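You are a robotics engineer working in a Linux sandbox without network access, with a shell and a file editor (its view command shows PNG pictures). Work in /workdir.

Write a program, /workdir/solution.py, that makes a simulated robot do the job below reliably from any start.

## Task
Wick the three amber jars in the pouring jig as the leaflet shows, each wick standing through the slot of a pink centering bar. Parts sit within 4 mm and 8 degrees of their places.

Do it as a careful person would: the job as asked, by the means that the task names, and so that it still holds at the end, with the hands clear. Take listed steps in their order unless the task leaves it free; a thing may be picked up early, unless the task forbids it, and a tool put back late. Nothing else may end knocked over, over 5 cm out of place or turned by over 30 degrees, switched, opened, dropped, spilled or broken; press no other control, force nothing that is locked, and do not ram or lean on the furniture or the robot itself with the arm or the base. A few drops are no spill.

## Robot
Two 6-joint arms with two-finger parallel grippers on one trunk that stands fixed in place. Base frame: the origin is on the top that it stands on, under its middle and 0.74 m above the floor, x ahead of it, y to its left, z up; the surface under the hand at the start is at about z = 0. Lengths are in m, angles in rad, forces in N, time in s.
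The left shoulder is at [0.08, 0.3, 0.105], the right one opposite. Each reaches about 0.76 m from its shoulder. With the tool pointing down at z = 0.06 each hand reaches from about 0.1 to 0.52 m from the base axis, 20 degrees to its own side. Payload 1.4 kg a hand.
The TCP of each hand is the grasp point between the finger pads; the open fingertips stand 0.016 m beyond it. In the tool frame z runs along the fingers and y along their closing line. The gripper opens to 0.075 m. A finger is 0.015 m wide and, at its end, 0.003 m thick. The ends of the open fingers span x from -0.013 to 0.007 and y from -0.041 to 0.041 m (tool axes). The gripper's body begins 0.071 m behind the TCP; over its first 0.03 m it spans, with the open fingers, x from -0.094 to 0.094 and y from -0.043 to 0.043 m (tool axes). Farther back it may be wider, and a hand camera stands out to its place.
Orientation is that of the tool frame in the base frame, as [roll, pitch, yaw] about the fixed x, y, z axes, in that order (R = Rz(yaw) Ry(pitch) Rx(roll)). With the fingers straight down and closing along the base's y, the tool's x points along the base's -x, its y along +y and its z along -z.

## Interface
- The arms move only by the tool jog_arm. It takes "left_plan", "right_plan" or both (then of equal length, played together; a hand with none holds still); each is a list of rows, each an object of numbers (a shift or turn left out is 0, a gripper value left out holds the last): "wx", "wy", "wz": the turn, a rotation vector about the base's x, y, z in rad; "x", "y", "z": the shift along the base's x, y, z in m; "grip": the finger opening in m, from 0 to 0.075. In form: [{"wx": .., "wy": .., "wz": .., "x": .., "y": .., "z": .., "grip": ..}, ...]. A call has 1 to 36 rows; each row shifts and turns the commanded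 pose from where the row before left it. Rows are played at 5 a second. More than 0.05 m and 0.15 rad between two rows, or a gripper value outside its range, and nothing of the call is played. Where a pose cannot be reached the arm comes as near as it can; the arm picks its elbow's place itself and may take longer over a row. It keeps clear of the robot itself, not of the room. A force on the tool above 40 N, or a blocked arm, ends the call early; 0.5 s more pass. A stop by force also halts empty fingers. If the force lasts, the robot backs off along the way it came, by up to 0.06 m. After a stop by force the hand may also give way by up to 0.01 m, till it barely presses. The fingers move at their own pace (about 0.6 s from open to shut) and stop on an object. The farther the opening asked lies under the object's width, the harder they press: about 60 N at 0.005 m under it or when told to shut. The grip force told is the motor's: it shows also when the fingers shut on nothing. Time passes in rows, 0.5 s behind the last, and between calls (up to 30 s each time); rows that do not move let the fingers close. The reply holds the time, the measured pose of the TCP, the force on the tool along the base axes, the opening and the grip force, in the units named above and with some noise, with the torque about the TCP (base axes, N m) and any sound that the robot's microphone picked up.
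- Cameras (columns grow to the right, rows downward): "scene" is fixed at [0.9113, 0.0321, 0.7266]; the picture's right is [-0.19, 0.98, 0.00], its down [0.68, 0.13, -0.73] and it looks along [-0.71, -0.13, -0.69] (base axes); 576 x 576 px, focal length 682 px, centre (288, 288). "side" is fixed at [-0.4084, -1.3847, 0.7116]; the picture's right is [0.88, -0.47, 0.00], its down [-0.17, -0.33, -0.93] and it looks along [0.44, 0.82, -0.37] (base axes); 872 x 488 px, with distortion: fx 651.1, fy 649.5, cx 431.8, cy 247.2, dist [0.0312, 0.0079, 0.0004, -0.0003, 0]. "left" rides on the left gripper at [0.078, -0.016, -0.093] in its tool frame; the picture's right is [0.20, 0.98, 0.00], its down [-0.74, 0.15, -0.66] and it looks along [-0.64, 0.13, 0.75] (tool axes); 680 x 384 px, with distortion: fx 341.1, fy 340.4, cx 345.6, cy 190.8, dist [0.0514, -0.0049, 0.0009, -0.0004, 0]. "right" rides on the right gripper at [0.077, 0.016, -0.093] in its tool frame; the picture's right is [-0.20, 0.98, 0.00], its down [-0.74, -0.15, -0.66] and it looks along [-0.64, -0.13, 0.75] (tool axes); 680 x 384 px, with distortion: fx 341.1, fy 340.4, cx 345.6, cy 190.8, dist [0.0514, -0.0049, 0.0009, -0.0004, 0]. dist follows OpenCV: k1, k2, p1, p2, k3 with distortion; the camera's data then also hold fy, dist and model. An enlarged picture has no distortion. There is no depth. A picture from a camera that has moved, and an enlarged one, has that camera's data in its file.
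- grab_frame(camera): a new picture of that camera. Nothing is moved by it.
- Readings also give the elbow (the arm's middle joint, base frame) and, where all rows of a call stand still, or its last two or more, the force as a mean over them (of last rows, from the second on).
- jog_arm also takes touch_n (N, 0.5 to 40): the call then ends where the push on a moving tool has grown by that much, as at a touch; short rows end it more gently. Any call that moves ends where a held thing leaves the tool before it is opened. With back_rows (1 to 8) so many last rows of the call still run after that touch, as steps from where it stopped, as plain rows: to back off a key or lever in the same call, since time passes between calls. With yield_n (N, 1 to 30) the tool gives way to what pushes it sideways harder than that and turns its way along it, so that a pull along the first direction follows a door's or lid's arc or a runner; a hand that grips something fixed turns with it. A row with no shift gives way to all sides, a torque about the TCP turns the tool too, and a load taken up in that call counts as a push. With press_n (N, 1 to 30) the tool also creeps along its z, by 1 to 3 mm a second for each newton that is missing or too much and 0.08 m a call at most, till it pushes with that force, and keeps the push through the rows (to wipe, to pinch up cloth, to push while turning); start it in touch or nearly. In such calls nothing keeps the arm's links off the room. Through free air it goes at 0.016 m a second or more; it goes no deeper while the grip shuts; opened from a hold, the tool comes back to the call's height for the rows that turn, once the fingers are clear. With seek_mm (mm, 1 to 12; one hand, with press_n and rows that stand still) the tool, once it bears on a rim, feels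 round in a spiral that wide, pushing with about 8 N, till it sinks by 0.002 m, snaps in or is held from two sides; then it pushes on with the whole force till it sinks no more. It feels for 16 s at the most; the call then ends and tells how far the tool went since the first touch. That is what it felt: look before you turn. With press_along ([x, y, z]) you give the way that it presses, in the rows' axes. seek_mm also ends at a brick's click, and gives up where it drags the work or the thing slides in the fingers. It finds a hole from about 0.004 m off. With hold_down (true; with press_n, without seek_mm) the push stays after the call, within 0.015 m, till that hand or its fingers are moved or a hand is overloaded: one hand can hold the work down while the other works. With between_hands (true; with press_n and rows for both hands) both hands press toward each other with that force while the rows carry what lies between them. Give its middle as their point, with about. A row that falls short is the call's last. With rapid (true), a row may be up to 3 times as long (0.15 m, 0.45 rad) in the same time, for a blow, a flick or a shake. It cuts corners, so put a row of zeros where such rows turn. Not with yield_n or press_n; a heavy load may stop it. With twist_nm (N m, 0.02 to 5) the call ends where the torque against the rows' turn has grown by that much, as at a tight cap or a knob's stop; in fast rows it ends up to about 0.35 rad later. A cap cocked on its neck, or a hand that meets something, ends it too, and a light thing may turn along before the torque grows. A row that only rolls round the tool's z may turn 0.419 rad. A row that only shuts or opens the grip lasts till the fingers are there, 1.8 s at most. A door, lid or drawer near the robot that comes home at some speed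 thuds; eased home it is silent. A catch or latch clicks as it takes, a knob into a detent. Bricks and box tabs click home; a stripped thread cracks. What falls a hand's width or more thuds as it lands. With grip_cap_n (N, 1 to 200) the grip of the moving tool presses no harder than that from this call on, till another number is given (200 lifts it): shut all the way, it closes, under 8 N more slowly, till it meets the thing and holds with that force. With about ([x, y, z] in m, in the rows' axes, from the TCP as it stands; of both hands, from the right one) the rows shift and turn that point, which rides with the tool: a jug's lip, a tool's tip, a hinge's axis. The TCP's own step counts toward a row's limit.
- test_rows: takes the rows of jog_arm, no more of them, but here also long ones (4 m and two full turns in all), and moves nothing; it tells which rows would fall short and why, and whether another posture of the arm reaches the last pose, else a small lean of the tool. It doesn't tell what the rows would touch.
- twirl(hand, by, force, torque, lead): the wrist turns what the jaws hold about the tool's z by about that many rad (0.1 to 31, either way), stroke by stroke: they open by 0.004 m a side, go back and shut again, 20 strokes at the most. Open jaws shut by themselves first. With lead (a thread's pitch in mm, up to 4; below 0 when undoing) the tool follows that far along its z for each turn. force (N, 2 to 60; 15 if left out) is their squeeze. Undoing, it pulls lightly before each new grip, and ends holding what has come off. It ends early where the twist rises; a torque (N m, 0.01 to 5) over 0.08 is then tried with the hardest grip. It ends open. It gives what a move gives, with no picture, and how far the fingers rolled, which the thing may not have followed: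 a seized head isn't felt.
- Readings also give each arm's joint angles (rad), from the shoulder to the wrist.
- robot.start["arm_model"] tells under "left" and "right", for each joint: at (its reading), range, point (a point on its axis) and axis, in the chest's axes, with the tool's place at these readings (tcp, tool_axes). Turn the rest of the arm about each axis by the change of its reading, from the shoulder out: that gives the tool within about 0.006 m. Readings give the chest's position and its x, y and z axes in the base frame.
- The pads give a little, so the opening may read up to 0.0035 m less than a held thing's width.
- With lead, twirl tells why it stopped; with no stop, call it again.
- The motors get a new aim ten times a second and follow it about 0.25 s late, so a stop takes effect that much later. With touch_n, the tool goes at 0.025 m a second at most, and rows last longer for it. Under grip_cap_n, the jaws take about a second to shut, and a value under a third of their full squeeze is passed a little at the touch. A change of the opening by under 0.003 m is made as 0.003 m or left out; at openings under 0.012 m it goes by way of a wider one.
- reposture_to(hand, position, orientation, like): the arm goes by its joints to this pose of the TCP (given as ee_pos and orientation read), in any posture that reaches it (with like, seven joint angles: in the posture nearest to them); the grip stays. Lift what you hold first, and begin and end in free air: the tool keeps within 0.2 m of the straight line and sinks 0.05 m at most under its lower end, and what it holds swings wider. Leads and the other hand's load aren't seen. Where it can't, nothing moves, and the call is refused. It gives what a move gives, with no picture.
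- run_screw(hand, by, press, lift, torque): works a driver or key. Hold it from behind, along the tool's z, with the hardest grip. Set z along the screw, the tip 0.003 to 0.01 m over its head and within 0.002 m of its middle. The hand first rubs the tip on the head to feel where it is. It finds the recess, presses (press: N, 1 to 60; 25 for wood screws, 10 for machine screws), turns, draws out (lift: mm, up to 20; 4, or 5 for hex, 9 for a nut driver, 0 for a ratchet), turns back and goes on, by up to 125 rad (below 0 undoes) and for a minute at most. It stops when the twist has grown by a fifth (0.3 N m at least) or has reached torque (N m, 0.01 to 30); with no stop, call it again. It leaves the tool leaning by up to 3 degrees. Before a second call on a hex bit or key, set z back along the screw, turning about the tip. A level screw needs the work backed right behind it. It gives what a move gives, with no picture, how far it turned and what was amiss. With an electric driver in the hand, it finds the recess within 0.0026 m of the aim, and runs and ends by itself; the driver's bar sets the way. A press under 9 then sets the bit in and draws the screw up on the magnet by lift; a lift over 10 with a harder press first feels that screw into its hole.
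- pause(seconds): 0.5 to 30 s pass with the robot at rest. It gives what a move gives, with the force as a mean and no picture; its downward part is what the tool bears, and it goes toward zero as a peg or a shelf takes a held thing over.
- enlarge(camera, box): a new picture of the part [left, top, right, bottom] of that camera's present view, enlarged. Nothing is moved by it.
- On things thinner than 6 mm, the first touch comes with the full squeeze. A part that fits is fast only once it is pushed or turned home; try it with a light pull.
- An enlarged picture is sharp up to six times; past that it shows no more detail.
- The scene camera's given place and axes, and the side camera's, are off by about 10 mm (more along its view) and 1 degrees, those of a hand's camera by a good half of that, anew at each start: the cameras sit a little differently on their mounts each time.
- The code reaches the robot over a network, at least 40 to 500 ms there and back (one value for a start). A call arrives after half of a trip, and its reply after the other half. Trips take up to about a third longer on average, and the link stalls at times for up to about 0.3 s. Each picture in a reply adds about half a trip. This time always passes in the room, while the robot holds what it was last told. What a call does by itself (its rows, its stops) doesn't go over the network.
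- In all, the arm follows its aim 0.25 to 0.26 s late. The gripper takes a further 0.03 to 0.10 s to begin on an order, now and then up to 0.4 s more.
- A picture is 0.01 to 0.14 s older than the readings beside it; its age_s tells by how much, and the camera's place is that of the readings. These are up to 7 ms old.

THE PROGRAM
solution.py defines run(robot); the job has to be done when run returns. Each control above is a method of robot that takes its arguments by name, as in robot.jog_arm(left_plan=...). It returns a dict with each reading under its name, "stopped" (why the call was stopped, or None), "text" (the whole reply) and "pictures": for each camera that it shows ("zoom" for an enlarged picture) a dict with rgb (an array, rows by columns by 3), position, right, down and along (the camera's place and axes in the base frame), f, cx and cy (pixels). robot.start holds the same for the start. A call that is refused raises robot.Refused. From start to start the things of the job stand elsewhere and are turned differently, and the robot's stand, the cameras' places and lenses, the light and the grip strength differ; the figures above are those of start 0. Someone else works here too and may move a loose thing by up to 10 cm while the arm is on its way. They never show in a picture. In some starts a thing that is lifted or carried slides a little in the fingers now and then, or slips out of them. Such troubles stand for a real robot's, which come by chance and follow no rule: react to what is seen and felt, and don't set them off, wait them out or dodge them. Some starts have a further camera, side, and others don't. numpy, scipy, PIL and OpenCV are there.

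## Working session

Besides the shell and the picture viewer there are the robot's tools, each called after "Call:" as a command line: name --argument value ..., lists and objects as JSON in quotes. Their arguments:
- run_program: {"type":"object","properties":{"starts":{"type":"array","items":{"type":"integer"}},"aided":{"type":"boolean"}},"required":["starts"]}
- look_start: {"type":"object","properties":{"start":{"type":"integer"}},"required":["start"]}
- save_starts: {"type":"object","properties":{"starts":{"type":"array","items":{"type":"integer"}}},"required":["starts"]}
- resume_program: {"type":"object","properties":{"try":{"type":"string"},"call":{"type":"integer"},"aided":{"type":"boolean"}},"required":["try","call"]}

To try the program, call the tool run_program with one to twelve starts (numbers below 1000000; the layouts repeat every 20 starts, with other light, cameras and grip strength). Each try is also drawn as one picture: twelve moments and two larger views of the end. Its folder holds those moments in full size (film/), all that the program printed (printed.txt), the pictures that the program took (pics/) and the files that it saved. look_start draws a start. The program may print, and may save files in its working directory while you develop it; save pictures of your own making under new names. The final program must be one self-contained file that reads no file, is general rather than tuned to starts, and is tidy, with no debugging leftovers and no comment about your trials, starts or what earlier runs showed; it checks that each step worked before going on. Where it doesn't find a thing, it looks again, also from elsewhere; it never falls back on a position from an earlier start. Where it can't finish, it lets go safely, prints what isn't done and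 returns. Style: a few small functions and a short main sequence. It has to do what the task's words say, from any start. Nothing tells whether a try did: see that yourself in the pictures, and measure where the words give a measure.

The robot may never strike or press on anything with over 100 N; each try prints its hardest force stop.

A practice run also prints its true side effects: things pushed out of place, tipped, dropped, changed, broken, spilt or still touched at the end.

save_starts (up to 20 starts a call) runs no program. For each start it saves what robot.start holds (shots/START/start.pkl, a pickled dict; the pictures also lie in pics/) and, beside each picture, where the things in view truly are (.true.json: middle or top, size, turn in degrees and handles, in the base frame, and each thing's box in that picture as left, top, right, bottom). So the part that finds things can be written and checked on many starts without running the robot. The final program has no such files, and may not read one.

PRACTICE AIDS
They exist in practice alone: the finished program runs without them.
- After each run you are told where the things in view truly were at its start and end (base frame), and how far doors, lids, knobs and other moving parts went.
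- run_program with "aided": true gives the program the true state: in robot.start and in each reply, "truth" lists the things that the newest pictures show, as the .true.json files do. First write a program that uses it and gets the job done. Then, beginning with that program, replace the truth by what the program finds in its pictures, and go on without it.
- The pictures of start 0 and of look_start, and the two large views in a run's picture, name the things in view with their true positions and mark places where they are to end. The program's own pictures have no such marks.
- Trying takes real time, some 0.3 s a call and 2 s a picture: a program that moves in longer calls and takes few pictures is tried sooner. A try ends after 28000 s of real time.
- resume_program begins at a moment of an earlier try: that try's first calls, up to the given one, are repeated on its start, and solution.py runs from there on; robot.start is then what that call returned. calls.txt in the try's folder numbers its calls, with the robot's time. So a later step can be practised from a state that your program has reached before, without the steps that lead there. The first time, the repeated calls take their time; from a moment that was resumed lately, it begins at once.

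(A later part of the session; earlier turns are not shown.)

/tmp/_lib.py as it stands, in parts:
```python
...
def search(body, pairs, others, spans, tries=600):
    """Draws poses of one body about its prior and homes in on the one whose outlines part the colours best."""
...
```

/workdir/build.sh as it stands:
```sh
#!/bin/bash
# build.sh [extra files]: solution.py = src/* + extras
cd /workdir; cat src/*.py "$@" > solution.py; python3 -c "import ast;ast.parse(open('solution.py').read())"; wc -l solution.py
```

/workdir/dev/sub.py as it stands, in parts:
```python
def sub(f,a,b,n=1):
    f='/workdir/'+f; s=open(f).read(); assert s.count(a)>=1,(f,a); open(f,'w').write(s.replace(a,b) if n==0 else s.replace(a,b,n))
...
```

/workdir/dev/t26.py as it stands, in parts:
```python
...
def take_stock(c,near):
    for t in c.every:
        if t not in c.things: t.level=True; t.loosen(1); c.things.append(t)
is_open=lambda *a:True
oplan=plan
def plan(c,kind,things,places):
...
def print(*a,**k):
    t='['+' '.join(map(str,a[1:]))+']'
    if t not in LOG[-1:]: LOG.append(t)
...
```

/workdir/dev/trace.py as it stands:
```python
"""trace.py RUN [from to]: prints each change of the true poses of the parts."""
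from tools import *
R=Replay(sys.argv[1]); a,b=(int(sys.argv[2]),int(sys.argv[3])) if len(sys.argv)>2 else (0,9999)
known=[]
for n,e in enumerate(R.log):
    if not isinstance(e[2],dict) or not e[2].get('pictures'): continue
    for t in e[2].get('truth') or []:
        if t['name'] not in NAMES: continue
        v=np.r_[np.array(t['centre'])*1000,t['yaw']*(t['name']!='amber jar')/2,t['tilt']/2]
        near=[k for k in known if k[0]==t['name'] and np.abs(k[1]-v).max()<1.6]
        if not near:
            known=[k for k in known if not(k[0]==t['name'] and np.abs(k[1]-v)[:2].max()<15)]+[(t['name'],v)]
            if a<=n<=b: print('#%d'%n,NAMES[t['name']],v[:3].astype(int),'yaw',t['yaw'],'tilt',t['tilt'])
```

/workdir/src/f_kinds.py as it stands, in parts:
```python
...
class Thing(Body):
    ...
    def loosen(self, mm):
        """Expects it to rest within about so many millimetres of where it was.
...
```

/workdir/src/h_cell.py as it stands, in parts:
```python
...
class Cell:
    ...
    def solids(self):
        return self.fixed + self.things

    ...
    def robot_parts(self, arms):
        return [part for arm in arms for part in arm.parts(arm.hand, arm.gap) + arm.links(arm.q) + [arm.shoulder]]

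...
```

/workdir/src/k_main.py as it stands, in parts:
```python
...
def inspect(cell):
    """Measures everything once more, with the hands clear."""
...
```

```bash
cd /workdir && cat dev/logger.py dev/recorder.py dev/resume.py dev/sum.py; sed -n 150,175p runs/028_start203/calls.txt
```

```text
# ---- dev only: log to dbg.txt
_DBG = []
def dbg(*a):
    _DBG.append(' '.join(str(x) for x in a))
    if globals().get('ECHO'): print(_DBG[-1], flush=True)
    else: open('dbg.txt', 'a').write(_DBG[-1] + '\n')
_NAMES = {'amber jar': 'jar', 'wooden wick': 'wick', 'centering bar': 'bar'}
def _n(cell): return '#%d' % (cell.robot.i if getattr(type(cell.robot), 'replay', 0) else len(cell.robot.log))
def _truth(cell):
    tr = cell.robot.truth or []
    for t in tr:
        if t['name'] == 'pouring jig': cell._jig = t['centre']
    return tr
def _err(cell, thing):
    tr = _truth(cell)
    if not hasattr(cell, '_jig'): return ''
    j = cell._jig
    T = np.array([[0, 1, 0, j[0]], [-1, 0, 0, j[1]], [0, 0, 1, 0.012], [0, 0, 0, 1.]]) @ inv(cell.jig.T) @ thing.T
    ts = [t for t in tr if _NAMES.get(t['name']) == thing.kind.name]
    if not ts: return 'unseen'
    t = min(ts, key=lambda t: norm(T[:3, 3] - t['centre'])); d = (T[:3, 3] - t['centre']) * 1000
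    if norm(d) > 25: return 'FAR(%.0f %.0f %.0f)' % tuple(T[:3, 3] * 1000)
    yaw = np.degrees(np.arctan2(T[1, 0], T[0, 0])); tilt = np.degrees(np.arccos(np.clip(T[2, 2], -1, 1)))
    return 'err(%.1f %.1f %.1f' % tuple(d) + ('' if thing.kind is JARS else ' y%.0f' % ((yaw - t['yaw'] + 90) % 180 - 90)) + ' t%.0f/%d z%.0f)' % (tilt, t['tilt'], t['centre'][2] * 1000)
def _tw(T): return '[%.1f %.1f %.1f|%.1f %.1f %.1f]' % tuple(to_twist(T) / ([MM] * 3 + [DEG] * 3))
def _wrap(owner, name):
    def deco(f):
        old = owner[name] if isinstance(owner, dict) else getattr(owner, name)
        new = lambda *a, **k: f(old, *a, **k)
        if isinstance(owner, dict): owner[name] = new
        else: setattr(owner, name, new)
    return deco
@_wrap(Cell, 'look')
def _(old, cell, arm, things, *a, **k):
    h0, l0, n0 = arm.hand.T, [t.local for t in things], _n(cell)
    r = old(cell, arm, things, *a, **k)
    dbg(n0, '  look hand', _tw(inv(h0) @ arm.hand.T), *['| %s %.2f %s %s' % (t.kind.name, s, _err(cell, t), 'held' + _tw(t.local @ t.grasp.T) if t.parent else 'd' + _tw(inv(l) @ t.local)) for t, s, l in zip(things, r, l0)])
    return r
@_wrap(Cell, 'fix')
def _(old, cell, arm, view, q):
    h0 = view.parent.T; r = old(cell, arm, view, q); _truth(cell)
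    dbg(_n(cell), '  fix', r, _tw(inv(h0) @ view.parent.T)); return r
@_wrap(Arm, 'advance')
def _(old, arm, T, *a, **k):
    n0 = _n(arm.cell)
    r = old(arm, T, *a, **k); dbg(n0, _n(arm.cell), '  advance short %.1f' % (r / MM), _tw(inv(T) @ arm.hand.T)); return r
@_wrap(Arm, 'settle')
def _(old, arm, T, *a, **k):
    n0 = _n(arm.cell)
    r = old(arm, T, *a, **k); dbg(n0, _n(arm.cell), '  settle', _tw(inv(T) @ arm.hand.T)); return r
@_wrap(Arm, 'grip')
def _(old, arm, gap, *a, **k):
    h0 = arm.hand.T
    r = old(arm, gap, *a, **k); dbg(_n(arm.cell), '  grip %.1f -> %.1f' % (gap / MM, arm.gap / MM), _tw(inv(h0) @ arm.hand.T)); return r
@_wrap(Arm, 'jog')
def _(old, arm, *a, **k):
    r = old(arm, *a, **k)
    if r: dbg(_n(arm.cell), '  STOPPED', r)
    return r
@_wrap(globals(), 'plan')
def _(old, cell, kind, *a):
    m = old(cell, kind, *a)
    dbg(_n(cell), 'PLAN', m.arm.side, m.thing.kind.name, (m.thing.T[:3, 3] * 1000).round(), '->', (m.goal[:3, 3] * 1000).round(), 'relay' * (not m.entry), 'g%d cost %.1f' % ((m.thing.kind.grasps + m.thing.kind.helpers).index(m.grasp), m.cost)); return m
@_wrap(globals(), 'find')
def _(old, cell, kind, views, spots):
    known = cell.all(kind); r = old(cell, kind, views, spots)
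    if len(known) < 3: dbg(_n(cell), 'FIND', kind.name, len(known), '->', len(cell.all(kind)), *[_err(cell, t) for t in cell.all(kind) if t not in known])
    return r
_tinit = Trouble.__init__
def _trouble(self, *a):
    _tinit(self, *a); dbg('TROUBLE', *a)
Trouble.__init__ = _trouble
_SNAPS = []
def _snap(cell, what, arm, things=()):
    gi = lambda t: None if t.grasp is None else (t.kind.grasps + t.kind.helpers).index(t.grasp)
    _SNAPS.append(dict(n=int(_n(cell)[1:]), what=what, arm=cell.arms.index(arm), focus=[cell.things.index(t) for t in things],
        arms=[dict(q=a.q, gap=a.gap, errors=a.chain.errors, cov=a.chain.cov, mount=a.mount, reading=a.reading) for a in cell.arms],
        things=[dict(kind=KINDS.index(t.kind), local=t.local, prior=t.prior, cov=t.cov, level=t.level, grasp=gi(t),
                     held=[i for i, a in enumerate(cell.arms) if a.load is t]) for t in cell.things],
        scene_ok=None in cell.cameras, greys={k: list(v) for k, v in cell.greys.items()}, jig=cell.jig.T, scene=(cell.scene.prior, cell.scene.cov), truejig=getattr(cell, '_jig', None)))
@_wrap(Cell, 'look')
def _(old, cell, arm, things, *a, **k):
    _snap(cell, 'look', arm, things); return old(cell, arm, things, *a, **k)
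@_wrap(Cell, 'refresh')
def _(old, cell, arm):
    _snap(cell, 'refresh', arm); return old(cell, arm)
@_wrap(Cell, 'view')
def _(old, cell, *a, **k):
    v = old(cell, *a, **k)
    if v: v.n = int(_n(cell)[1:]) - 1
    return v
_SHAPES = {id(v): k for k, v in globals().items() if isinstance(v, Shape)} | {id(v): k for k, v in FINGERS.items()}
@_wrap(globals(), 'find_in_places')
def _(old, cell, kind, views):
    if kind is JARS:
        _snap(cell, 'find', cell.arms[0]); _SNAPS[-1].update(doubted=list(cell.doubted), views=[(v.n, v.T, [(_SHAPES[id(b.shape)], b.T) for b in v.blockers]) for v in views], whites=[v.white for v in views])
    known = cell.all(kind); old(cell, kind, views)
    if len(cell.all(kind)) > len(known): dbg(_n(cell), 'FOUND IN PLACE', kind.name, *[_err(cell, t) for t in cell.all(kind) if t not in known])

# ---- dev only
import pickle, time, traceback
np.set_printoptions(precision=1, suppress=True, linewidth=200)
class Recorder:
    def __init__(self, robot):
        self._r, self.start, self.Refused, self.log, self.truth = robot, robot.start, robot.Refused, [], robot.start.get('truth')
    def __getattr__(self, name):
        def call(**kw):
            try: r = getattr(self._r, name)(**kw)
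            except self.Refused as e:
                self.log.append((name, kw, str(e))); raise
            k = {a: b for a, b in r.items() if a != 'pictures'}
            k['pictures'] = {c: {a: b for a, b in p.items() if a != 'rgb'} for c, p in (r.get('pictures') or {}).items()}
            self.log.append((name, kw, k))
            if r.get('truth'): self.truth = r['truth']
            return r
        return call
_run = run
def run(robot):
    if type(robot).__name__ == 'Replay': return _run(robot)
    rec = Recorder(robot)
    try: _run(rec)
    except Exception: traceback.print_exc()
    finally:
        pickle.dump(dict(start=robot.start, log=rec.log, snaps=globals().get('_SNAPS')), open('log.pkl', 'wb'))
        print('cpu %.0f s, calls %d, pictures %d' % (time.process_time(), len(rec.log), sum(1 for e in rec.log if e[0] in ('grab_frame', 'enlarge'))))

# ---- dev only: goes on from the last snapshot of an earlier try before a call
def _resume(robot, folder, call):
    L = pickle.load(open(folder + '/log.pkl', 'rb')); s = [s for s in L['snaps'] if s['n'] <= call][-1]
    now = robot.start; robot.start = L['start']; c = Cell(robot); c.surveys = 1
    c.jig = Body(s['jig'], JIG); c.board, c.leaflet = Body(c.jig.T, BOARD), [Body(c.jig.T, LEAFLET)]; c.fixed += [c.jig, c.board]
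    c.scene.expect(*s['scene']); c.cameras += [None] * s.get('scene_ok', True); c._jig = s['truejig']
    for a, d in zip(c.arms, s['arms']):
        a.q, a.mount = d['q'], d['mount']; a.chain.errors, a.chain.cov = d['errors'], d['cov']; a.fixes = 9; a.read(now)
    for d in s['things']:
        if not d['held']: c.things.append(Thing(KINDS[d['kind']], d['local'], d['level'])); c.things[-1].sure = True
    return c
def _run(robot):
    c = _resume(robot, *RESUME)
    if len(c.things) < 9: take_stock(c, False)
    work(c)
    print([len(pending(c, k)[1]) for k in KINDS])
"""Summary of runs: python3 sum.py 011"""
import sys,glob,re,os
for d in sorted(glob.glob('/workdir/runs/%s*'%sys.argv[1])):
    L=open(d+'/dbg.txt').read().split('\n') if os.path.exists(d+'/dbg.txt') else []
    o=[];n=''
    for l in L:
        if l.startswith('#'): n=l.split()[0]
        if 'PLAN' in l: w=l.split(); o.append(w[2][0].upper()+w[3][0]+('*' if 'relay' in l else ''))
        elif 'CHAOS' in l: o.append('CHAOS')
        elif 'TROUBLE' in l: o.append('[%s %s]'%(n,l[8:]))
        elif 'STOPPED' in l and 'left the tool' not in l: o.append('{%s}'%l[:90])
        elif 'FIND' in l and ('FAR' in l or '-> 3' not in l): o.append('<%s>'%l[:110])
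        elif 'advance' in l and float(l.split('short')[1].split()[0])>2.5: o.append('(%s short %s)'%(n,l.split('short')[1].split()[0]))
    print(os.path.basename(d),' '.join(o))
150 220.2 s jog_arm
151 221.4 s jog_arm
152 222.4 s jog_arm
153 224.7 s jog_arm
154 224.8 s grab_frame
155 225.2 s grab_frame
156 232.4 s jog_arm
157 233.8 s jog_arm
158 233.9 s grab_frame
159 234.2 s grab_frame
160 234.3 s enlarge
161 234.4 s enlarge
162 234.5 s enlarge
163 243.2 s grab_frame
164 243.7 s grab_frame
165 243.9 s grab_frame
166 244.0 s enlarge
167 244.2 s enlarge
168 244.3 s enlarge
169 261.8 s jog_arm
170 263.1 s jog_arm
171 263.2 s grab_frame
172 271.2 s jog_arm
173 272.4 s jog_arm
174 272.5 s grab_frame
175 280.6 s jog_arm
```

```bash
cd /workdir && python3 - <<'E'
import sys; sys.path.insert(0,'dev')
from sub import *
import inspect; print(inspect.getsource(sub))
E
sed -n 50,70p src/h_cell.py
```

```text
def sub(f,a,b,n=1):
    f='/workdir/'+f; s=open(f).read(); assert s.count(a)>=1,(f,a); open(f,'w').write(s.replace(a,b) if n==0 else s.replace(a,b,n))

                if norm((apply(thing.T, thing.shape.cloud) - place[:3, 3])[:, :2], axis=1).min() < 0.03]

    def forget(self, thing):
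        """Gives up a thing that may not be where it was thought to be; till the next search the hands still avoid it."""
        self.things.remove(thing)
        self.ghosts += [] if thing.parent else [thing]
        self.doubted.append(thing.T[:3, 3])

    def doubts(self, thing):
        """How often a thing was given up at this spot."""
        return sum(norm((spot - thing.T[:3, 3])[:2]) < 0.015 for spot in self.doubted)

    def robot_parts(self, arms):
        return [part for arm in arms for part in arm.parts(arm.hand, arm.gap) + arm.links(arm.q) + [arm.shoulder]]

    def obstacles(self, arm, but):
        """All that the arm's hand must keep clear of, but for the things named."""
        others = self.robot_parts([other for other in self.arms if other is not arm])
        return [body for body in self.solids() + self.ghosts + self.leaflet if body not in but] + others + [arm.shoulder]

    def view(self, arm=None, focus=None):
```

```bash
cd /workdir && python3 - <<'E'
import sys; sys.path.insert(0,'dev')
from sub import *
sub('src/h_cell.py','"""Gives up a thing that may not be where it was thought to be; till the next search the hands still avoid it."""','"""Gives up a thing that may not be where it was thought to be; the hands avoid it till the next search."""')
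sub('src/h_cell.py','''        others = self.robot_parts([other for other in self.arms if other is not arm])
        return [body for body in self.solids() + self.ghosts + self.leaflet if body not in but] + others + [arm.shoulder]''','''        robot = self.robot_parts([other for other in self.arms if other is not arm]) + [arm.shoulder]
        return [body for body in self.solids() + self.ghosts + self.leaflet if body not in but] + robot''')
sub('dev/t26.py','''        if t not in c.things: t.level=True; t.loosen(1); c.things.append(t)
''','''        if t not in c.things: t.level=True; t.loosen(1); c.things.append(t)
    c.ghosts.clear()
''')
E
cd dev; export OMP_NUM_THREADS=1; (timeout 560 python3 t26.py 1000 1009 > /tmp/a.txt 2>&1 &  timeout 560 python3 t26.py 1010 1019 > /tmp/b.txt 2>&1; wait); cat /tmp/a.txt /tmp/b.txt | cut -c1-200
```

```text
1000 25s ok Lj Lj Rj aside Rw Rw Rw Rb Rb Rb* Rb
1001 26s ok Lj Rj Rj Rw Rw Rw Rb Rb Rb* Rb
1002 13s ok Lj Lj Lj Rw Lw Rw Rb Rb Rb
1003 15s ok Rj Lj Rj Rw Lw Rw Rb Rb Lb8 aside
1004 16s ok Lj Lj Lj Rw Lw Lw Rb Rb Rb
1005 15s ok Lj Lj Lj Lw Rw Lw Rb Rb Lb12 aside
1006 15s ok Lj Rj Lj Rw Rw Rw Rb Rb Rb
1007 33s ok Lj Lj Rj Lw Rw Lw Rb Rb Rb* Rb
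1008 28s ok Rj Lj Rj aside Rw Rw Rw Rb Rb Rb* Rb
1009 15s ok Lj Rj Lj Rw Lw Rw Rb Rb Lb
1010 15s ok Lj Lj Lj Lw Rw Lw Rb Rb Lb aside
1011 15s ok Lj Lj Lj Lw Rw Lw Rb Lb aside Rb
1012 13s ok Lj Lj Lj Rw Lw Lw Rb Rb Rb
1013 13s ok Lj Lj Lj Lw Rw Lw Rb Rb Lb
1014 12s ok Lj Lj Lj Rw Rw Rw Rb Rb Rb
1015 14s ok Lj Rj Lj Rw Rw Rw Rb Rb Rb
1016 15s ok Lj Lj Lj Lw Rw Lw Rb Rb Rb8
1017 16s ok Lj Lj Rj Lw Rw Lw Lb Rb Rb
1018 17s ok Lj Lj Rj aside Rw Rw Rw Rb Rb Rb
1019 17s ok Lj Lj Rj Lw Lw Rw Rb Lb Rb17
```

```bash
cd /workdir && grep -n "PLAN\|TROUBLE\|FIND" runs/028_start203/dbg.txt | head -20; python3 dev/trace.py 028_start203 2>/dev/null | head -20; echo "RESUME=('/workdir/runs/028_start203',162)" > /tmp/r.py; ./build.sh dev/logger.py dev/recorder.py dev/resume.py /tmp/r.py
```

```text
15:#35 FIND jar 0 -> 3 err(0.3 -0.6 0.8 t0/0 z42) err(0.2 -0.0 0.3 t0/0 z42) err(-0.3 -0.2 0.4 t1/0 z30)
16:#35 FIND wick 0 -> 3 err(0.2 0.1 -0.2 y2 t0/0 z58) err(0.2 0.3 -0.1 y1 t0/0 z58) err(0.1 -0.4 -0.1 y-3 t0/0 z58)
17:#35 FIND bar 0 -> 3 err(-0.1 -0.1 -0.1 y-0 t1/0 z20) err(-0.1 -0.2 -0.8 y0 t1/0 z8) err(0.5 -0.2 -0.3 y-0 t1/0 z20)
18:#55 PLAN right jar [135.  42.  30.] -> [231. -73.  48.]  g1 cost 0.5
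35:#95 PLAN left jar [332. 128.  42.] -> [230. 103.  48.]  g1 cost 0.7
52:#135 PLAN right jar [429. -20.  43.] -> [230.  15.  48.]  g1 cost 0.9
60:TROUBLE a jar slipped out of the fingers
65:#162 FIND jar 2 -> 3 err(0.6 0.1 -0.4 t91/90 z31)
66:TROUBLE no jar can be taken where it lies
69:#168 FIND jar 2 -> 3 err(0.3 0.2 -0.2 t91/90 z31)
70:TROUBLE no jar can be taken where it lies
83:#197 FIND jar 2 -> 3 err(0.7 -0.1 -0.4 t91/90 z31)
84:TROUBLE no jar can be taken where it lies
96:#219 FIND jar 2 -> 3 err(0.2 -1.0 0.1 t91/90 z31)
97:TROUBLE no jar can be taken where it lies
109:#243 FIND jar 2 -> 3 err(0.4 -1.9 -0.2 t91/90 z31)
110:TROUBLE no jar can be taken where it lies
123:#272 FIND jar 2 -> 3 err(0.7 -0.2 -0.5 t89/90 z31)
124:TROUBLE no jar can be taken where it lies
136:#294 FIND jar 2 -> 3 err(0.3 -1.2 0.1 t91/90 z31)
#3 jar [135   8  30] yaw 134.0 tilt 0
#3 wick [345  15  58] yaw -82.0 tilt 0
#3 bar [ 266 -240   20] yaw -179.0 tilt 0
#3 jar [332  92  42] yaw 72.0 tilt 0
#3 wick [345 -45  58] yaw -100.0 tilt 0
#3 bar [ 147 -169    8] yaw 83.0 tilt 0
#3 jar [428 -56  42] yaw -100.0 tilt 0
#3 wick [ 345 -105   58] yaw -87.0 tilt 0
#3 bar [ 409 -230   20] yaw -99.0 tilt 0
#71 jar [ 230 -109   79] yaw 102.0 tilt 0
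#76 jar [ 230 -108   73] yaw 102.0 tilt 0
#89 jar [ 230 -108   48] yaw 101.0 tilt 0
#111 jar [227  68  78] yaw 75.0 tilt 2
#117 jar [230  67  73] yaw 75.0 tilt 0
#130 jar [230  68  48] yaw 75.0 tilt 0
#153 jar [ 465 -126   31] yaw 180.0 tilt 90
1831 solution.py
```

Call:
resume_program --try "028_start203" --call 162 --aided true

```text
start 203: the program ran to its end; ended at 1039 s after 703 calls; force stops 0; side effects: none; picture: runs/029_start203/film.png
truly, at the start (base frame, m): amber jar middle [0.135, 0.008, 0.03], turned 134.0 degrees; wooden wick middle [0.345, 0.015, 0.058], turned -82.0 degrees; centering bar middle [0.266, -0.24, 0.02], turned -179.0 degrees; amber jar middle [0.332, 0.092, 0.042], turned 72.0 degrees; wooden wick middle [0.345, -0.045, 0.058], turned -100.0 degrees; centering bar middle [0.147, -0.169, 0.008], turned 83.0 degrees; amber jar middle [0.428, -0.056, 0.042], turned -100.0 degrees; wooden wick middle [0.345, -0.105, 0.058], turned -87.0 degrees; centering bar middle [0.409, -0.23, 0.02], turned -99.0 degrees; yellow tea towel middle [0.313, -0.442, 0.008], its own corners [[0.161, -0.397, 0.001], [0.163, -0.528, 0.001], [0.208, -0.487, 0.006], [0.374, -0.334, 0.001]], 35% lying open; wicking board middle [0.305, -0.02, 0.01], turned -90.0 degrees; leaflet middle [0.58, -0.034, 0.133], turned -91.0 degrees; pouring jig middle [0.23, -0.02, 0.023], turned -90.0 degrees
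truly, at the end (base frame, m): amber jar middle [0.231, -0.109, 0.048], turned 101.0 degrees; wooden wick middle [0.231, 0.067, 0.069], turned -91.0 degrees; centering bar middle [0.231, -0.109, 0.081], turned -90.0 degrees; amber jar middle [0.231, 0.068, 0.048], turned 75.0 degrees; wooden wick middle [0.232, -0.108, 0.069], turned -90.0 degrees; centering bar middle [0.232, 0.068, 0.081], turned 89.0 degrees; amber jar middle [0.231, -0.021, 0.048], turned 101.0 degrees; wooden wick middle [0.231, -0.02, 0.069], turned -90.0 degrees; centering bar middle [0.23, -0.021, 0.081], turned -90.0 degrees; yellow tea towel middle [0.313, -0.442, 0.008], its own corners [[0.161, -0.397, 0.001], [0.163, -0.528, 0.001], [0.208, -0.487, 0.006], [0.374, -0.334, 0.001]], 35% lying open; wicking board middle [0.306, -0.02, 0.01], turned -90.0 degrees; leaflet middle [0.581, -0.034, 0.133], turned -91.0 degrees; pouring jig middle [0.231, -0.02, 0.023], turned -90.0 degrees
Trouble: a bar has been moved
[0, 0, 0]
cpu 129 s, calls 703, pictures 227
```

```bash
cd /workdir && python3 dev/sum.py 029; grep -v "fix\|settle" runs/029_start203/dbg.txt | head -50 | cut -c1-200; python3 dev/trace.py 029_start203 | head -60
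```

```text
029_start203 Lj* Lj* (#117 short 14.9) Lj* Rj* Rj Rw Rw Lw Rb [#437 a bar has been moved] Rb Rb (#580 short 2.8) (#582 short 2.9) Lb
#29 FIND jar 2 -> 3 err(0.6 0.1 -0.4 t90/90 z31)
#29 PLAN left jar [467. -89.  31.] -> [334. 216.  40.] relay g13 cost 12.9
#29   grip 75.0 -> 74.9 [0.0 0.0 0.0|-0.0 -0.0 -0.0]
#33   look hand [-0.5 0.6 -1.1|-0.0 0.0 0.0] | jar 0.88 err(0.8 -0.1 -0.2 t91/90 z31) d[-0.2 -0.2 -0.1|1.3 0.8 -0.0]
#41   look hand [-0.7 -0.0 -0.8|0.0 -0.0 -0.0] | jar 0.84 err(0.7 0.3 -0.1 t91/90 z31) d[-0.1 0.1 0.4|-0.1 0.7 -0.1]
#44 #50   advance short -0.8 [-0.1 -0.3 0.8|0.1 -0.0 -0.0]
#51   grip 0.0 -> 59.4 [0.1 -0.8 -0.0|-0.1 -0.1 0.1]
#54   look hand [0.8 0.1 -0.3|0.1 -0.0 -0.1] | jar 1.10 err(-0.3 0.3 0.4 t91/89 z54) held[1.1 -1.0 -0.6|0.2 0.9 -0.1]
#61   look hand [-0.0 -0.1 -0.1|0.0 0.0 -0.0] | jar 1.09 err(0.1 -0.0 0.1 t90/90 z49) held[1.1 -1.2 -0.9|0.3 1.1 0.2]
#63 #66   advance short 0.4 [-0.3 1.0 -0.4|-0.2 -0.1 -0.1]
#67   grip 71.0 -> 71.3 [0.3 0.2 1.0|0.1 0.0 0.0]
#69   look hand [-0.7 0.7 0.3|0.1 0.0 -0.1] | jar 1.05 err(0.7 0.9 -0.6 t89/90 z40) d[9.0 3.0 0.1|1.3 0.2 -0.1]
#75   grip 75.0 -> 74.9 [-0.1 0.0 -0.2|-0.1 -0.0 -0.1]
#76 PLAN left jar [339. 224.  39.] -> [334. 166.  42.] relay g7 cost 1.9
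#76   grip 74.0 -> 74.9 [0.0 0.0 0.0|0.0 0.0 -0.0]
#79   look hand [0.9 -1.0 -1.1|0.0 -0.2 -0.1] | jar 1.05 err(0.4 -1.4 0.3 t89/90 z40) d[-1.5 -1.4 -1.4|1.7 -0.9 -0.1]
#83   look hand [-0.7 0.4 -0.7|-0.1 -0.1 0.0] | jar 1.00 err(0.2 -1.7 0.1 t88/90 z40) d[-0.5 0.2 -0.0|1.6 1.3 0.1]
#85 #90   advance short -0.6 [-0.9 0.6 0.7|-0.2 -0.0 -0.1]
#91   grip 0.0 -> 54.7 [0.0 0.9 0.3|-0.1 -0.2 -0.1]
#94   look hand [-0.2 -0.2 -0.0|-0.0 0.1 -0.1] | jar 0.91 err(0.4 0.7 -1.7 t4/177 z57) held[2.0 -0.1 -3.9|0.2 -2.1 0.2]
#102   look hand [-0.1 -0.6 -0.1|0.0 -0.0 -0.1] | jar 0.91 err(0.8 0.1 -1.8 t1/180 z53) held[1.8 -0.2 -4.2|0.4 -3.0 0.3]
#105 #108   advance short -0.3 [-0.2 0.5 0.2|0.0 -0.1 0.2]
#109   grip 67.0 -> 66.6 [1.0 -0.2 0.1|0.2 0.8 -0.2]
#111   look hand [0.3 -0.3 0.1|0.1 -0.1 -0.0] | jar 1.13 err(0.7 0.8 -1.3 t0/180 z42) d[-1.5 0.4 -1.3|0.0 0.0 0.0]
#117   grip 4.0 -> 4.0 [0.6 0.3 1.6|-0.3 0.2 -0.0]
#117 #120   advance short 14.9 [-1.0 -0.0 -14.9|0.0 0.1 0.1]
#123   grip 75.0 -> 74.9 [0.5 0.1 0.2|-0.1 0.0 -0.1]
#124 PLAN left jar [333. 165.  41.] -> [379. 166.  40.] relay g12 cost 11.7
#124   grip 74.0 -> 74.9 [0.0 0.0 0.0|-0.0 -0.0 0.0]
#127   look hand [0.1 0.8 0.9|-0.0 -0.1 0.0] | jar 1.07 err(0.8 0.1 0.0 t180/180 z42) d[-0.7 0.3 -1.3|0.3 -0.1 0.0]
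#130   look hand [-0.0 0.3 -0.1|0.1 -0.0 -0.0] | jar 0.98 err(0.8 0.3 -0.1 t180/180 z42) d[0.2 -0.1 0.1|-0.4 -0.3 -0.0]
#132 #137   advance short 0.3 [0.2 -0.3 -0.3|-0.1 0.1 -0.1]
#138   grip 0.0 -> 54.7 [-0.5 -0.5 1.2|0.0 -0.1 0.1]
#141   look hand [-0.0 -0.1 0.0|-0.0 0.0 -0.0] | jar 0.93 err(0.1 0.4 -0.0 t91/91 z54) held[0.1 -0.2 -1.3|-0.4 0.9 0.4]
#149   look hand [-0.1 -0.0 0.1|-0.0 0.0 -0.0] | jar 0.93 err(0.4 0.1 0.5 t90/90 z49) held[0.1 -0.2 -1.2|-0.4 0.8 0.4]
#152 #155   advance short -0.3 [0.1 -0.2 0.5|-0.0 -0.1 0.3]
#156   grip 67.0 -> 67.0 [0.7 -0.3 0.1|0.3 0.6 -0.2]
#158   look hand [0.1 0.2 0.5|-0.0 0.0 -0.1] | jar 1.03 err(0.3 0.6 0.6 t90/90 z39) d[-0.4 8.9 -0.8|-1.2 0.2 -0.0]
#164   grip 75.0 -> 74.9 [-0.0 0.5 -0.1|0.0 0.0 -0.0]
#165 PLAN right jar [370. 166.  40.] -> [ 337. -134.   42.] relay g7 cost 5.0
#165   grip 74.0 -> 74.9 [-0.0 -0.0 0.0|-0.0 -0.0 0.0]
#168   look hand [-0.5 0.7 0.8|-0.1 -0.1 -0.0] | jar 1.03 err(0.6 -0.2 0.4 t90/90 z39) d[-0.2 -0.2 0.8|-0.2 -0.2 0.1]
#172   look hand [-0.2 -1.3 -0.6|0.1 -0.0 -0.1] | jar 1.03 err(0.3 0.3 0.6 t90/90 z39) d[0.2 0.2 -0.5|0.1 -0.4 0.1]
#175 #181   advance short -0.8 [0.2 0.6 0.8|0.0 -0.0 -0.0]
#182   grip 0.0 -> 54.0 [0.7 -0.4 0.5|0.2 0.4 0.2]
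#186   look hand [0.2 -0.0 -0.0|-0.0 -0.1 -0.0] | jar 0.90 err(0.1 -0.2 0.5 t2/1 z49) held[-3.9 0.1 4.2|-0.4 -0.0 -0.3]
#192   look hand [-0.2 0.2 -0.2|-0.0 -0.1 -0.0] | jar 0.91 err(0.5 -0.1 0.9 t0/1 z50) held[-4.0 0.1 4.3|-0.4 -0.0 -0.3]
#195 #201   advance short 0.6 [0.8 -0.3 0.0|0.1 0.3 -0.1]
#202   grip 67.0 -> 67.0 [-0.1 0.0 -0.0|-0.1 0.0 0.1]
#204   look hand [0.7 0.9 0.1|-0.2 -0.1 -0.1] | jar 0.91 err(0.3 0.0 0.6 t0/0 z42) d[-0.3 0.5 0.6|0.2 -0.2 0.0]
#2 jar [ 230 -108   48] yaw 101.0 tilt 0
#2 wick [345  15  58] yaw -82.0 tilt 0
#2 bar [ 266 -240   20] yaw -179.0 tilt 0
#2 jar [230  68  48] yaw 75.0 tilt 0
#2 wick [345 -45  58] yaw -100.0 tilt 0
#2 bar [ 147 -169    8] yaw 83.0 tilt 0
#2 jar [ 465 -126   31] yaw 180.0 tilt 90
#2 wick [ 345 -105   58] yaw -87.0 tilt 0
#2 bar [ 409 -230   20] yaw -99.0 tilt 0
#53 jar [335 177  54] yaw -133.0 tilt 89
#61 jar [336 180  49] yaw -133.0 tilt 90
#69 jar [340 187  40] yaw -132.0 tilt 90
#93 jar [338 130  57] yaw -28.0 tilt 177
#102 jar [335 130  53] yaw -27.0 tilt 180
#111 jar [333 128  42] yaw -27.0 tilt 180
#140 jar [382 130  54] yaw 174.0 tilt 91
#149 jar [380 130  49] yaw -178.0 tilt 90
#158 jar [371 129  39] yaw 4.0 tilt 90
#185 jar [ 335 -168   49] yaw 110.0 tilt 1
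#192 jar [ 335 -170   50] yaw 110.0 tilt 1
#204 jar [ 335 -169   42] yaw 109.0 tilt 0
#229 jar [228 -19  77] yaw 101.0 tilt 1
#234 jar [230 -20  72] yaw 101.0 tilt 1
#249 jar [230 -20  48] yaw 101.0 tilt 0
#276 wick [ 228 -108  141] yaw -90.0 tilt 0
#282 wick [ 230 -108  134] yaw -89.0 tilt 0
#306 wick [ 230 -108   69] yaw -89.0 tilt 0
#332 wick [229 -21 138] yaw -90.0 tilt 0
#339 wick [231 -20 134] yaw -89.0 tilt 0
#362 wick [230 -20  69] yaw -89.0 tilt 0
#386 wick [229  69 137] yaw -90.0 tilt 0
#394 wick [230  68 133] yaw -90.0 tilt 0
#416 wick [230  68  69] yaw -91.0 tilt 0
#436 bar [ 310 -215   20] yaw -179.0 tilt 0
#437 bar [ 321 -209   20] yaw 180.0 tilt 0
#480 bar [ 231 -109  138] yaw -90.0 tilt 0
#489 bar [ 231 -108  132] yaw -90.0 tilt 0
#519 bar [ 230 -109   81] yaw -90.0 tilt 0
#556 bar [228 -18 136] yaw -90.0 tilt 1
#561 bar [230 -20 132] yaw -90.0 tilt 0
#585 bar [232 -20 135] yaw -90.0 tilt 0
#594 bar [231 -18 131] yaw -90.0 tilt 0
#621 bar [230 -21  81] yaw -90.0 tilt 0
#657 wick [ 232 -108   69] yaw -90.0 tilt 0
#657 bar [230  72 131] yaw 90.0 tilt 5
#660 bar [231  67 131] yaw 90.0 tilt 3
#688 bar [232  68  81] yaw 89.0 tilt 0
```

View /workdir/runs/029_start203/film.png

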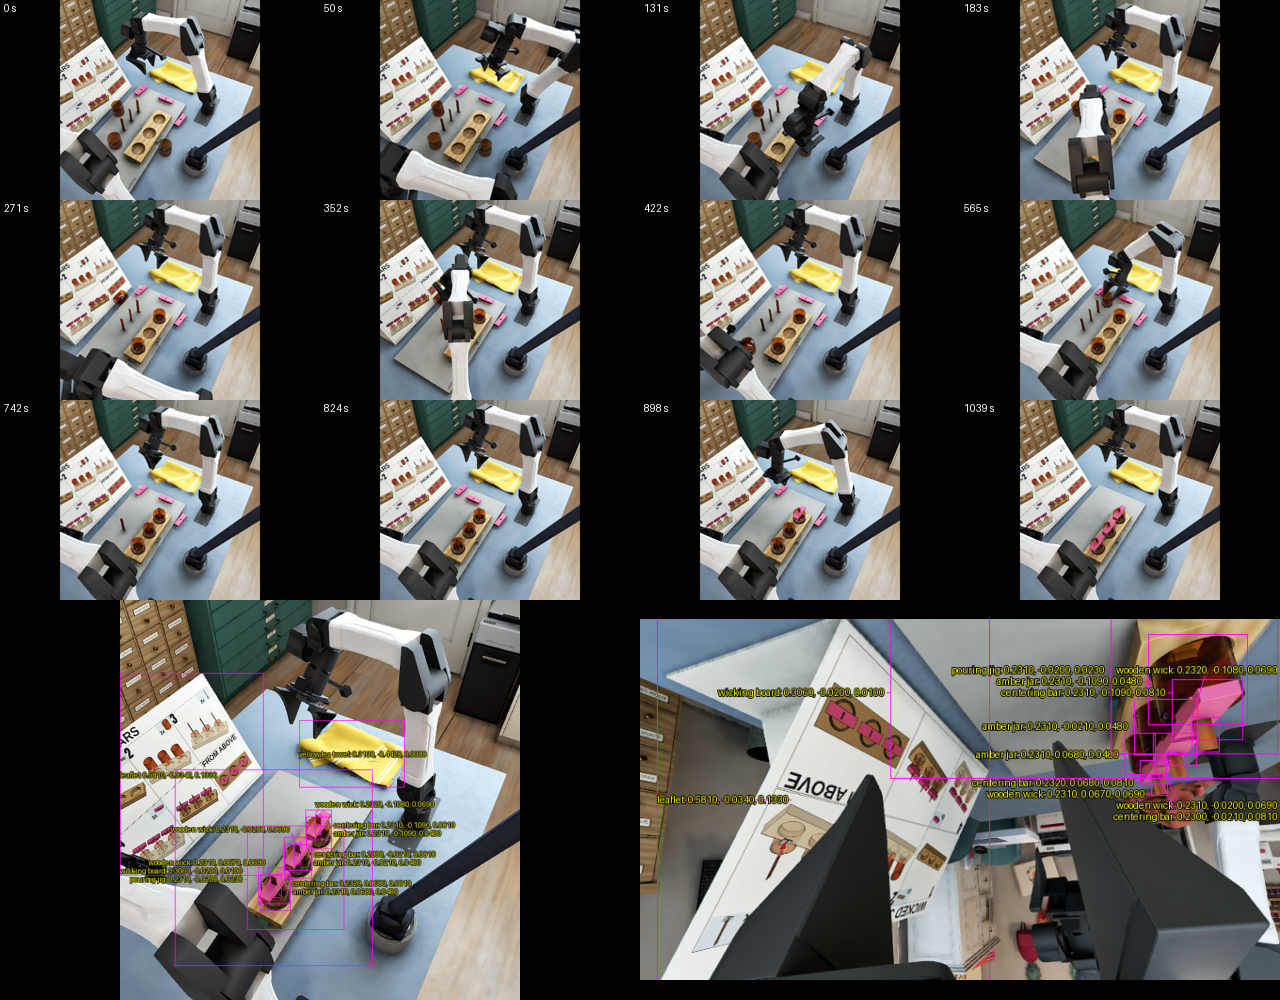

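```bash
cd /workdir; ./build.sh dev/logger.py dev/recorder.py; rm -rf /tmp/src_029; cp -r src /tmp/src_029; df -h /workdir | tail -1
```

```text
1813 solution.py
/dev/vda        252G   11G   71G  13% /
```

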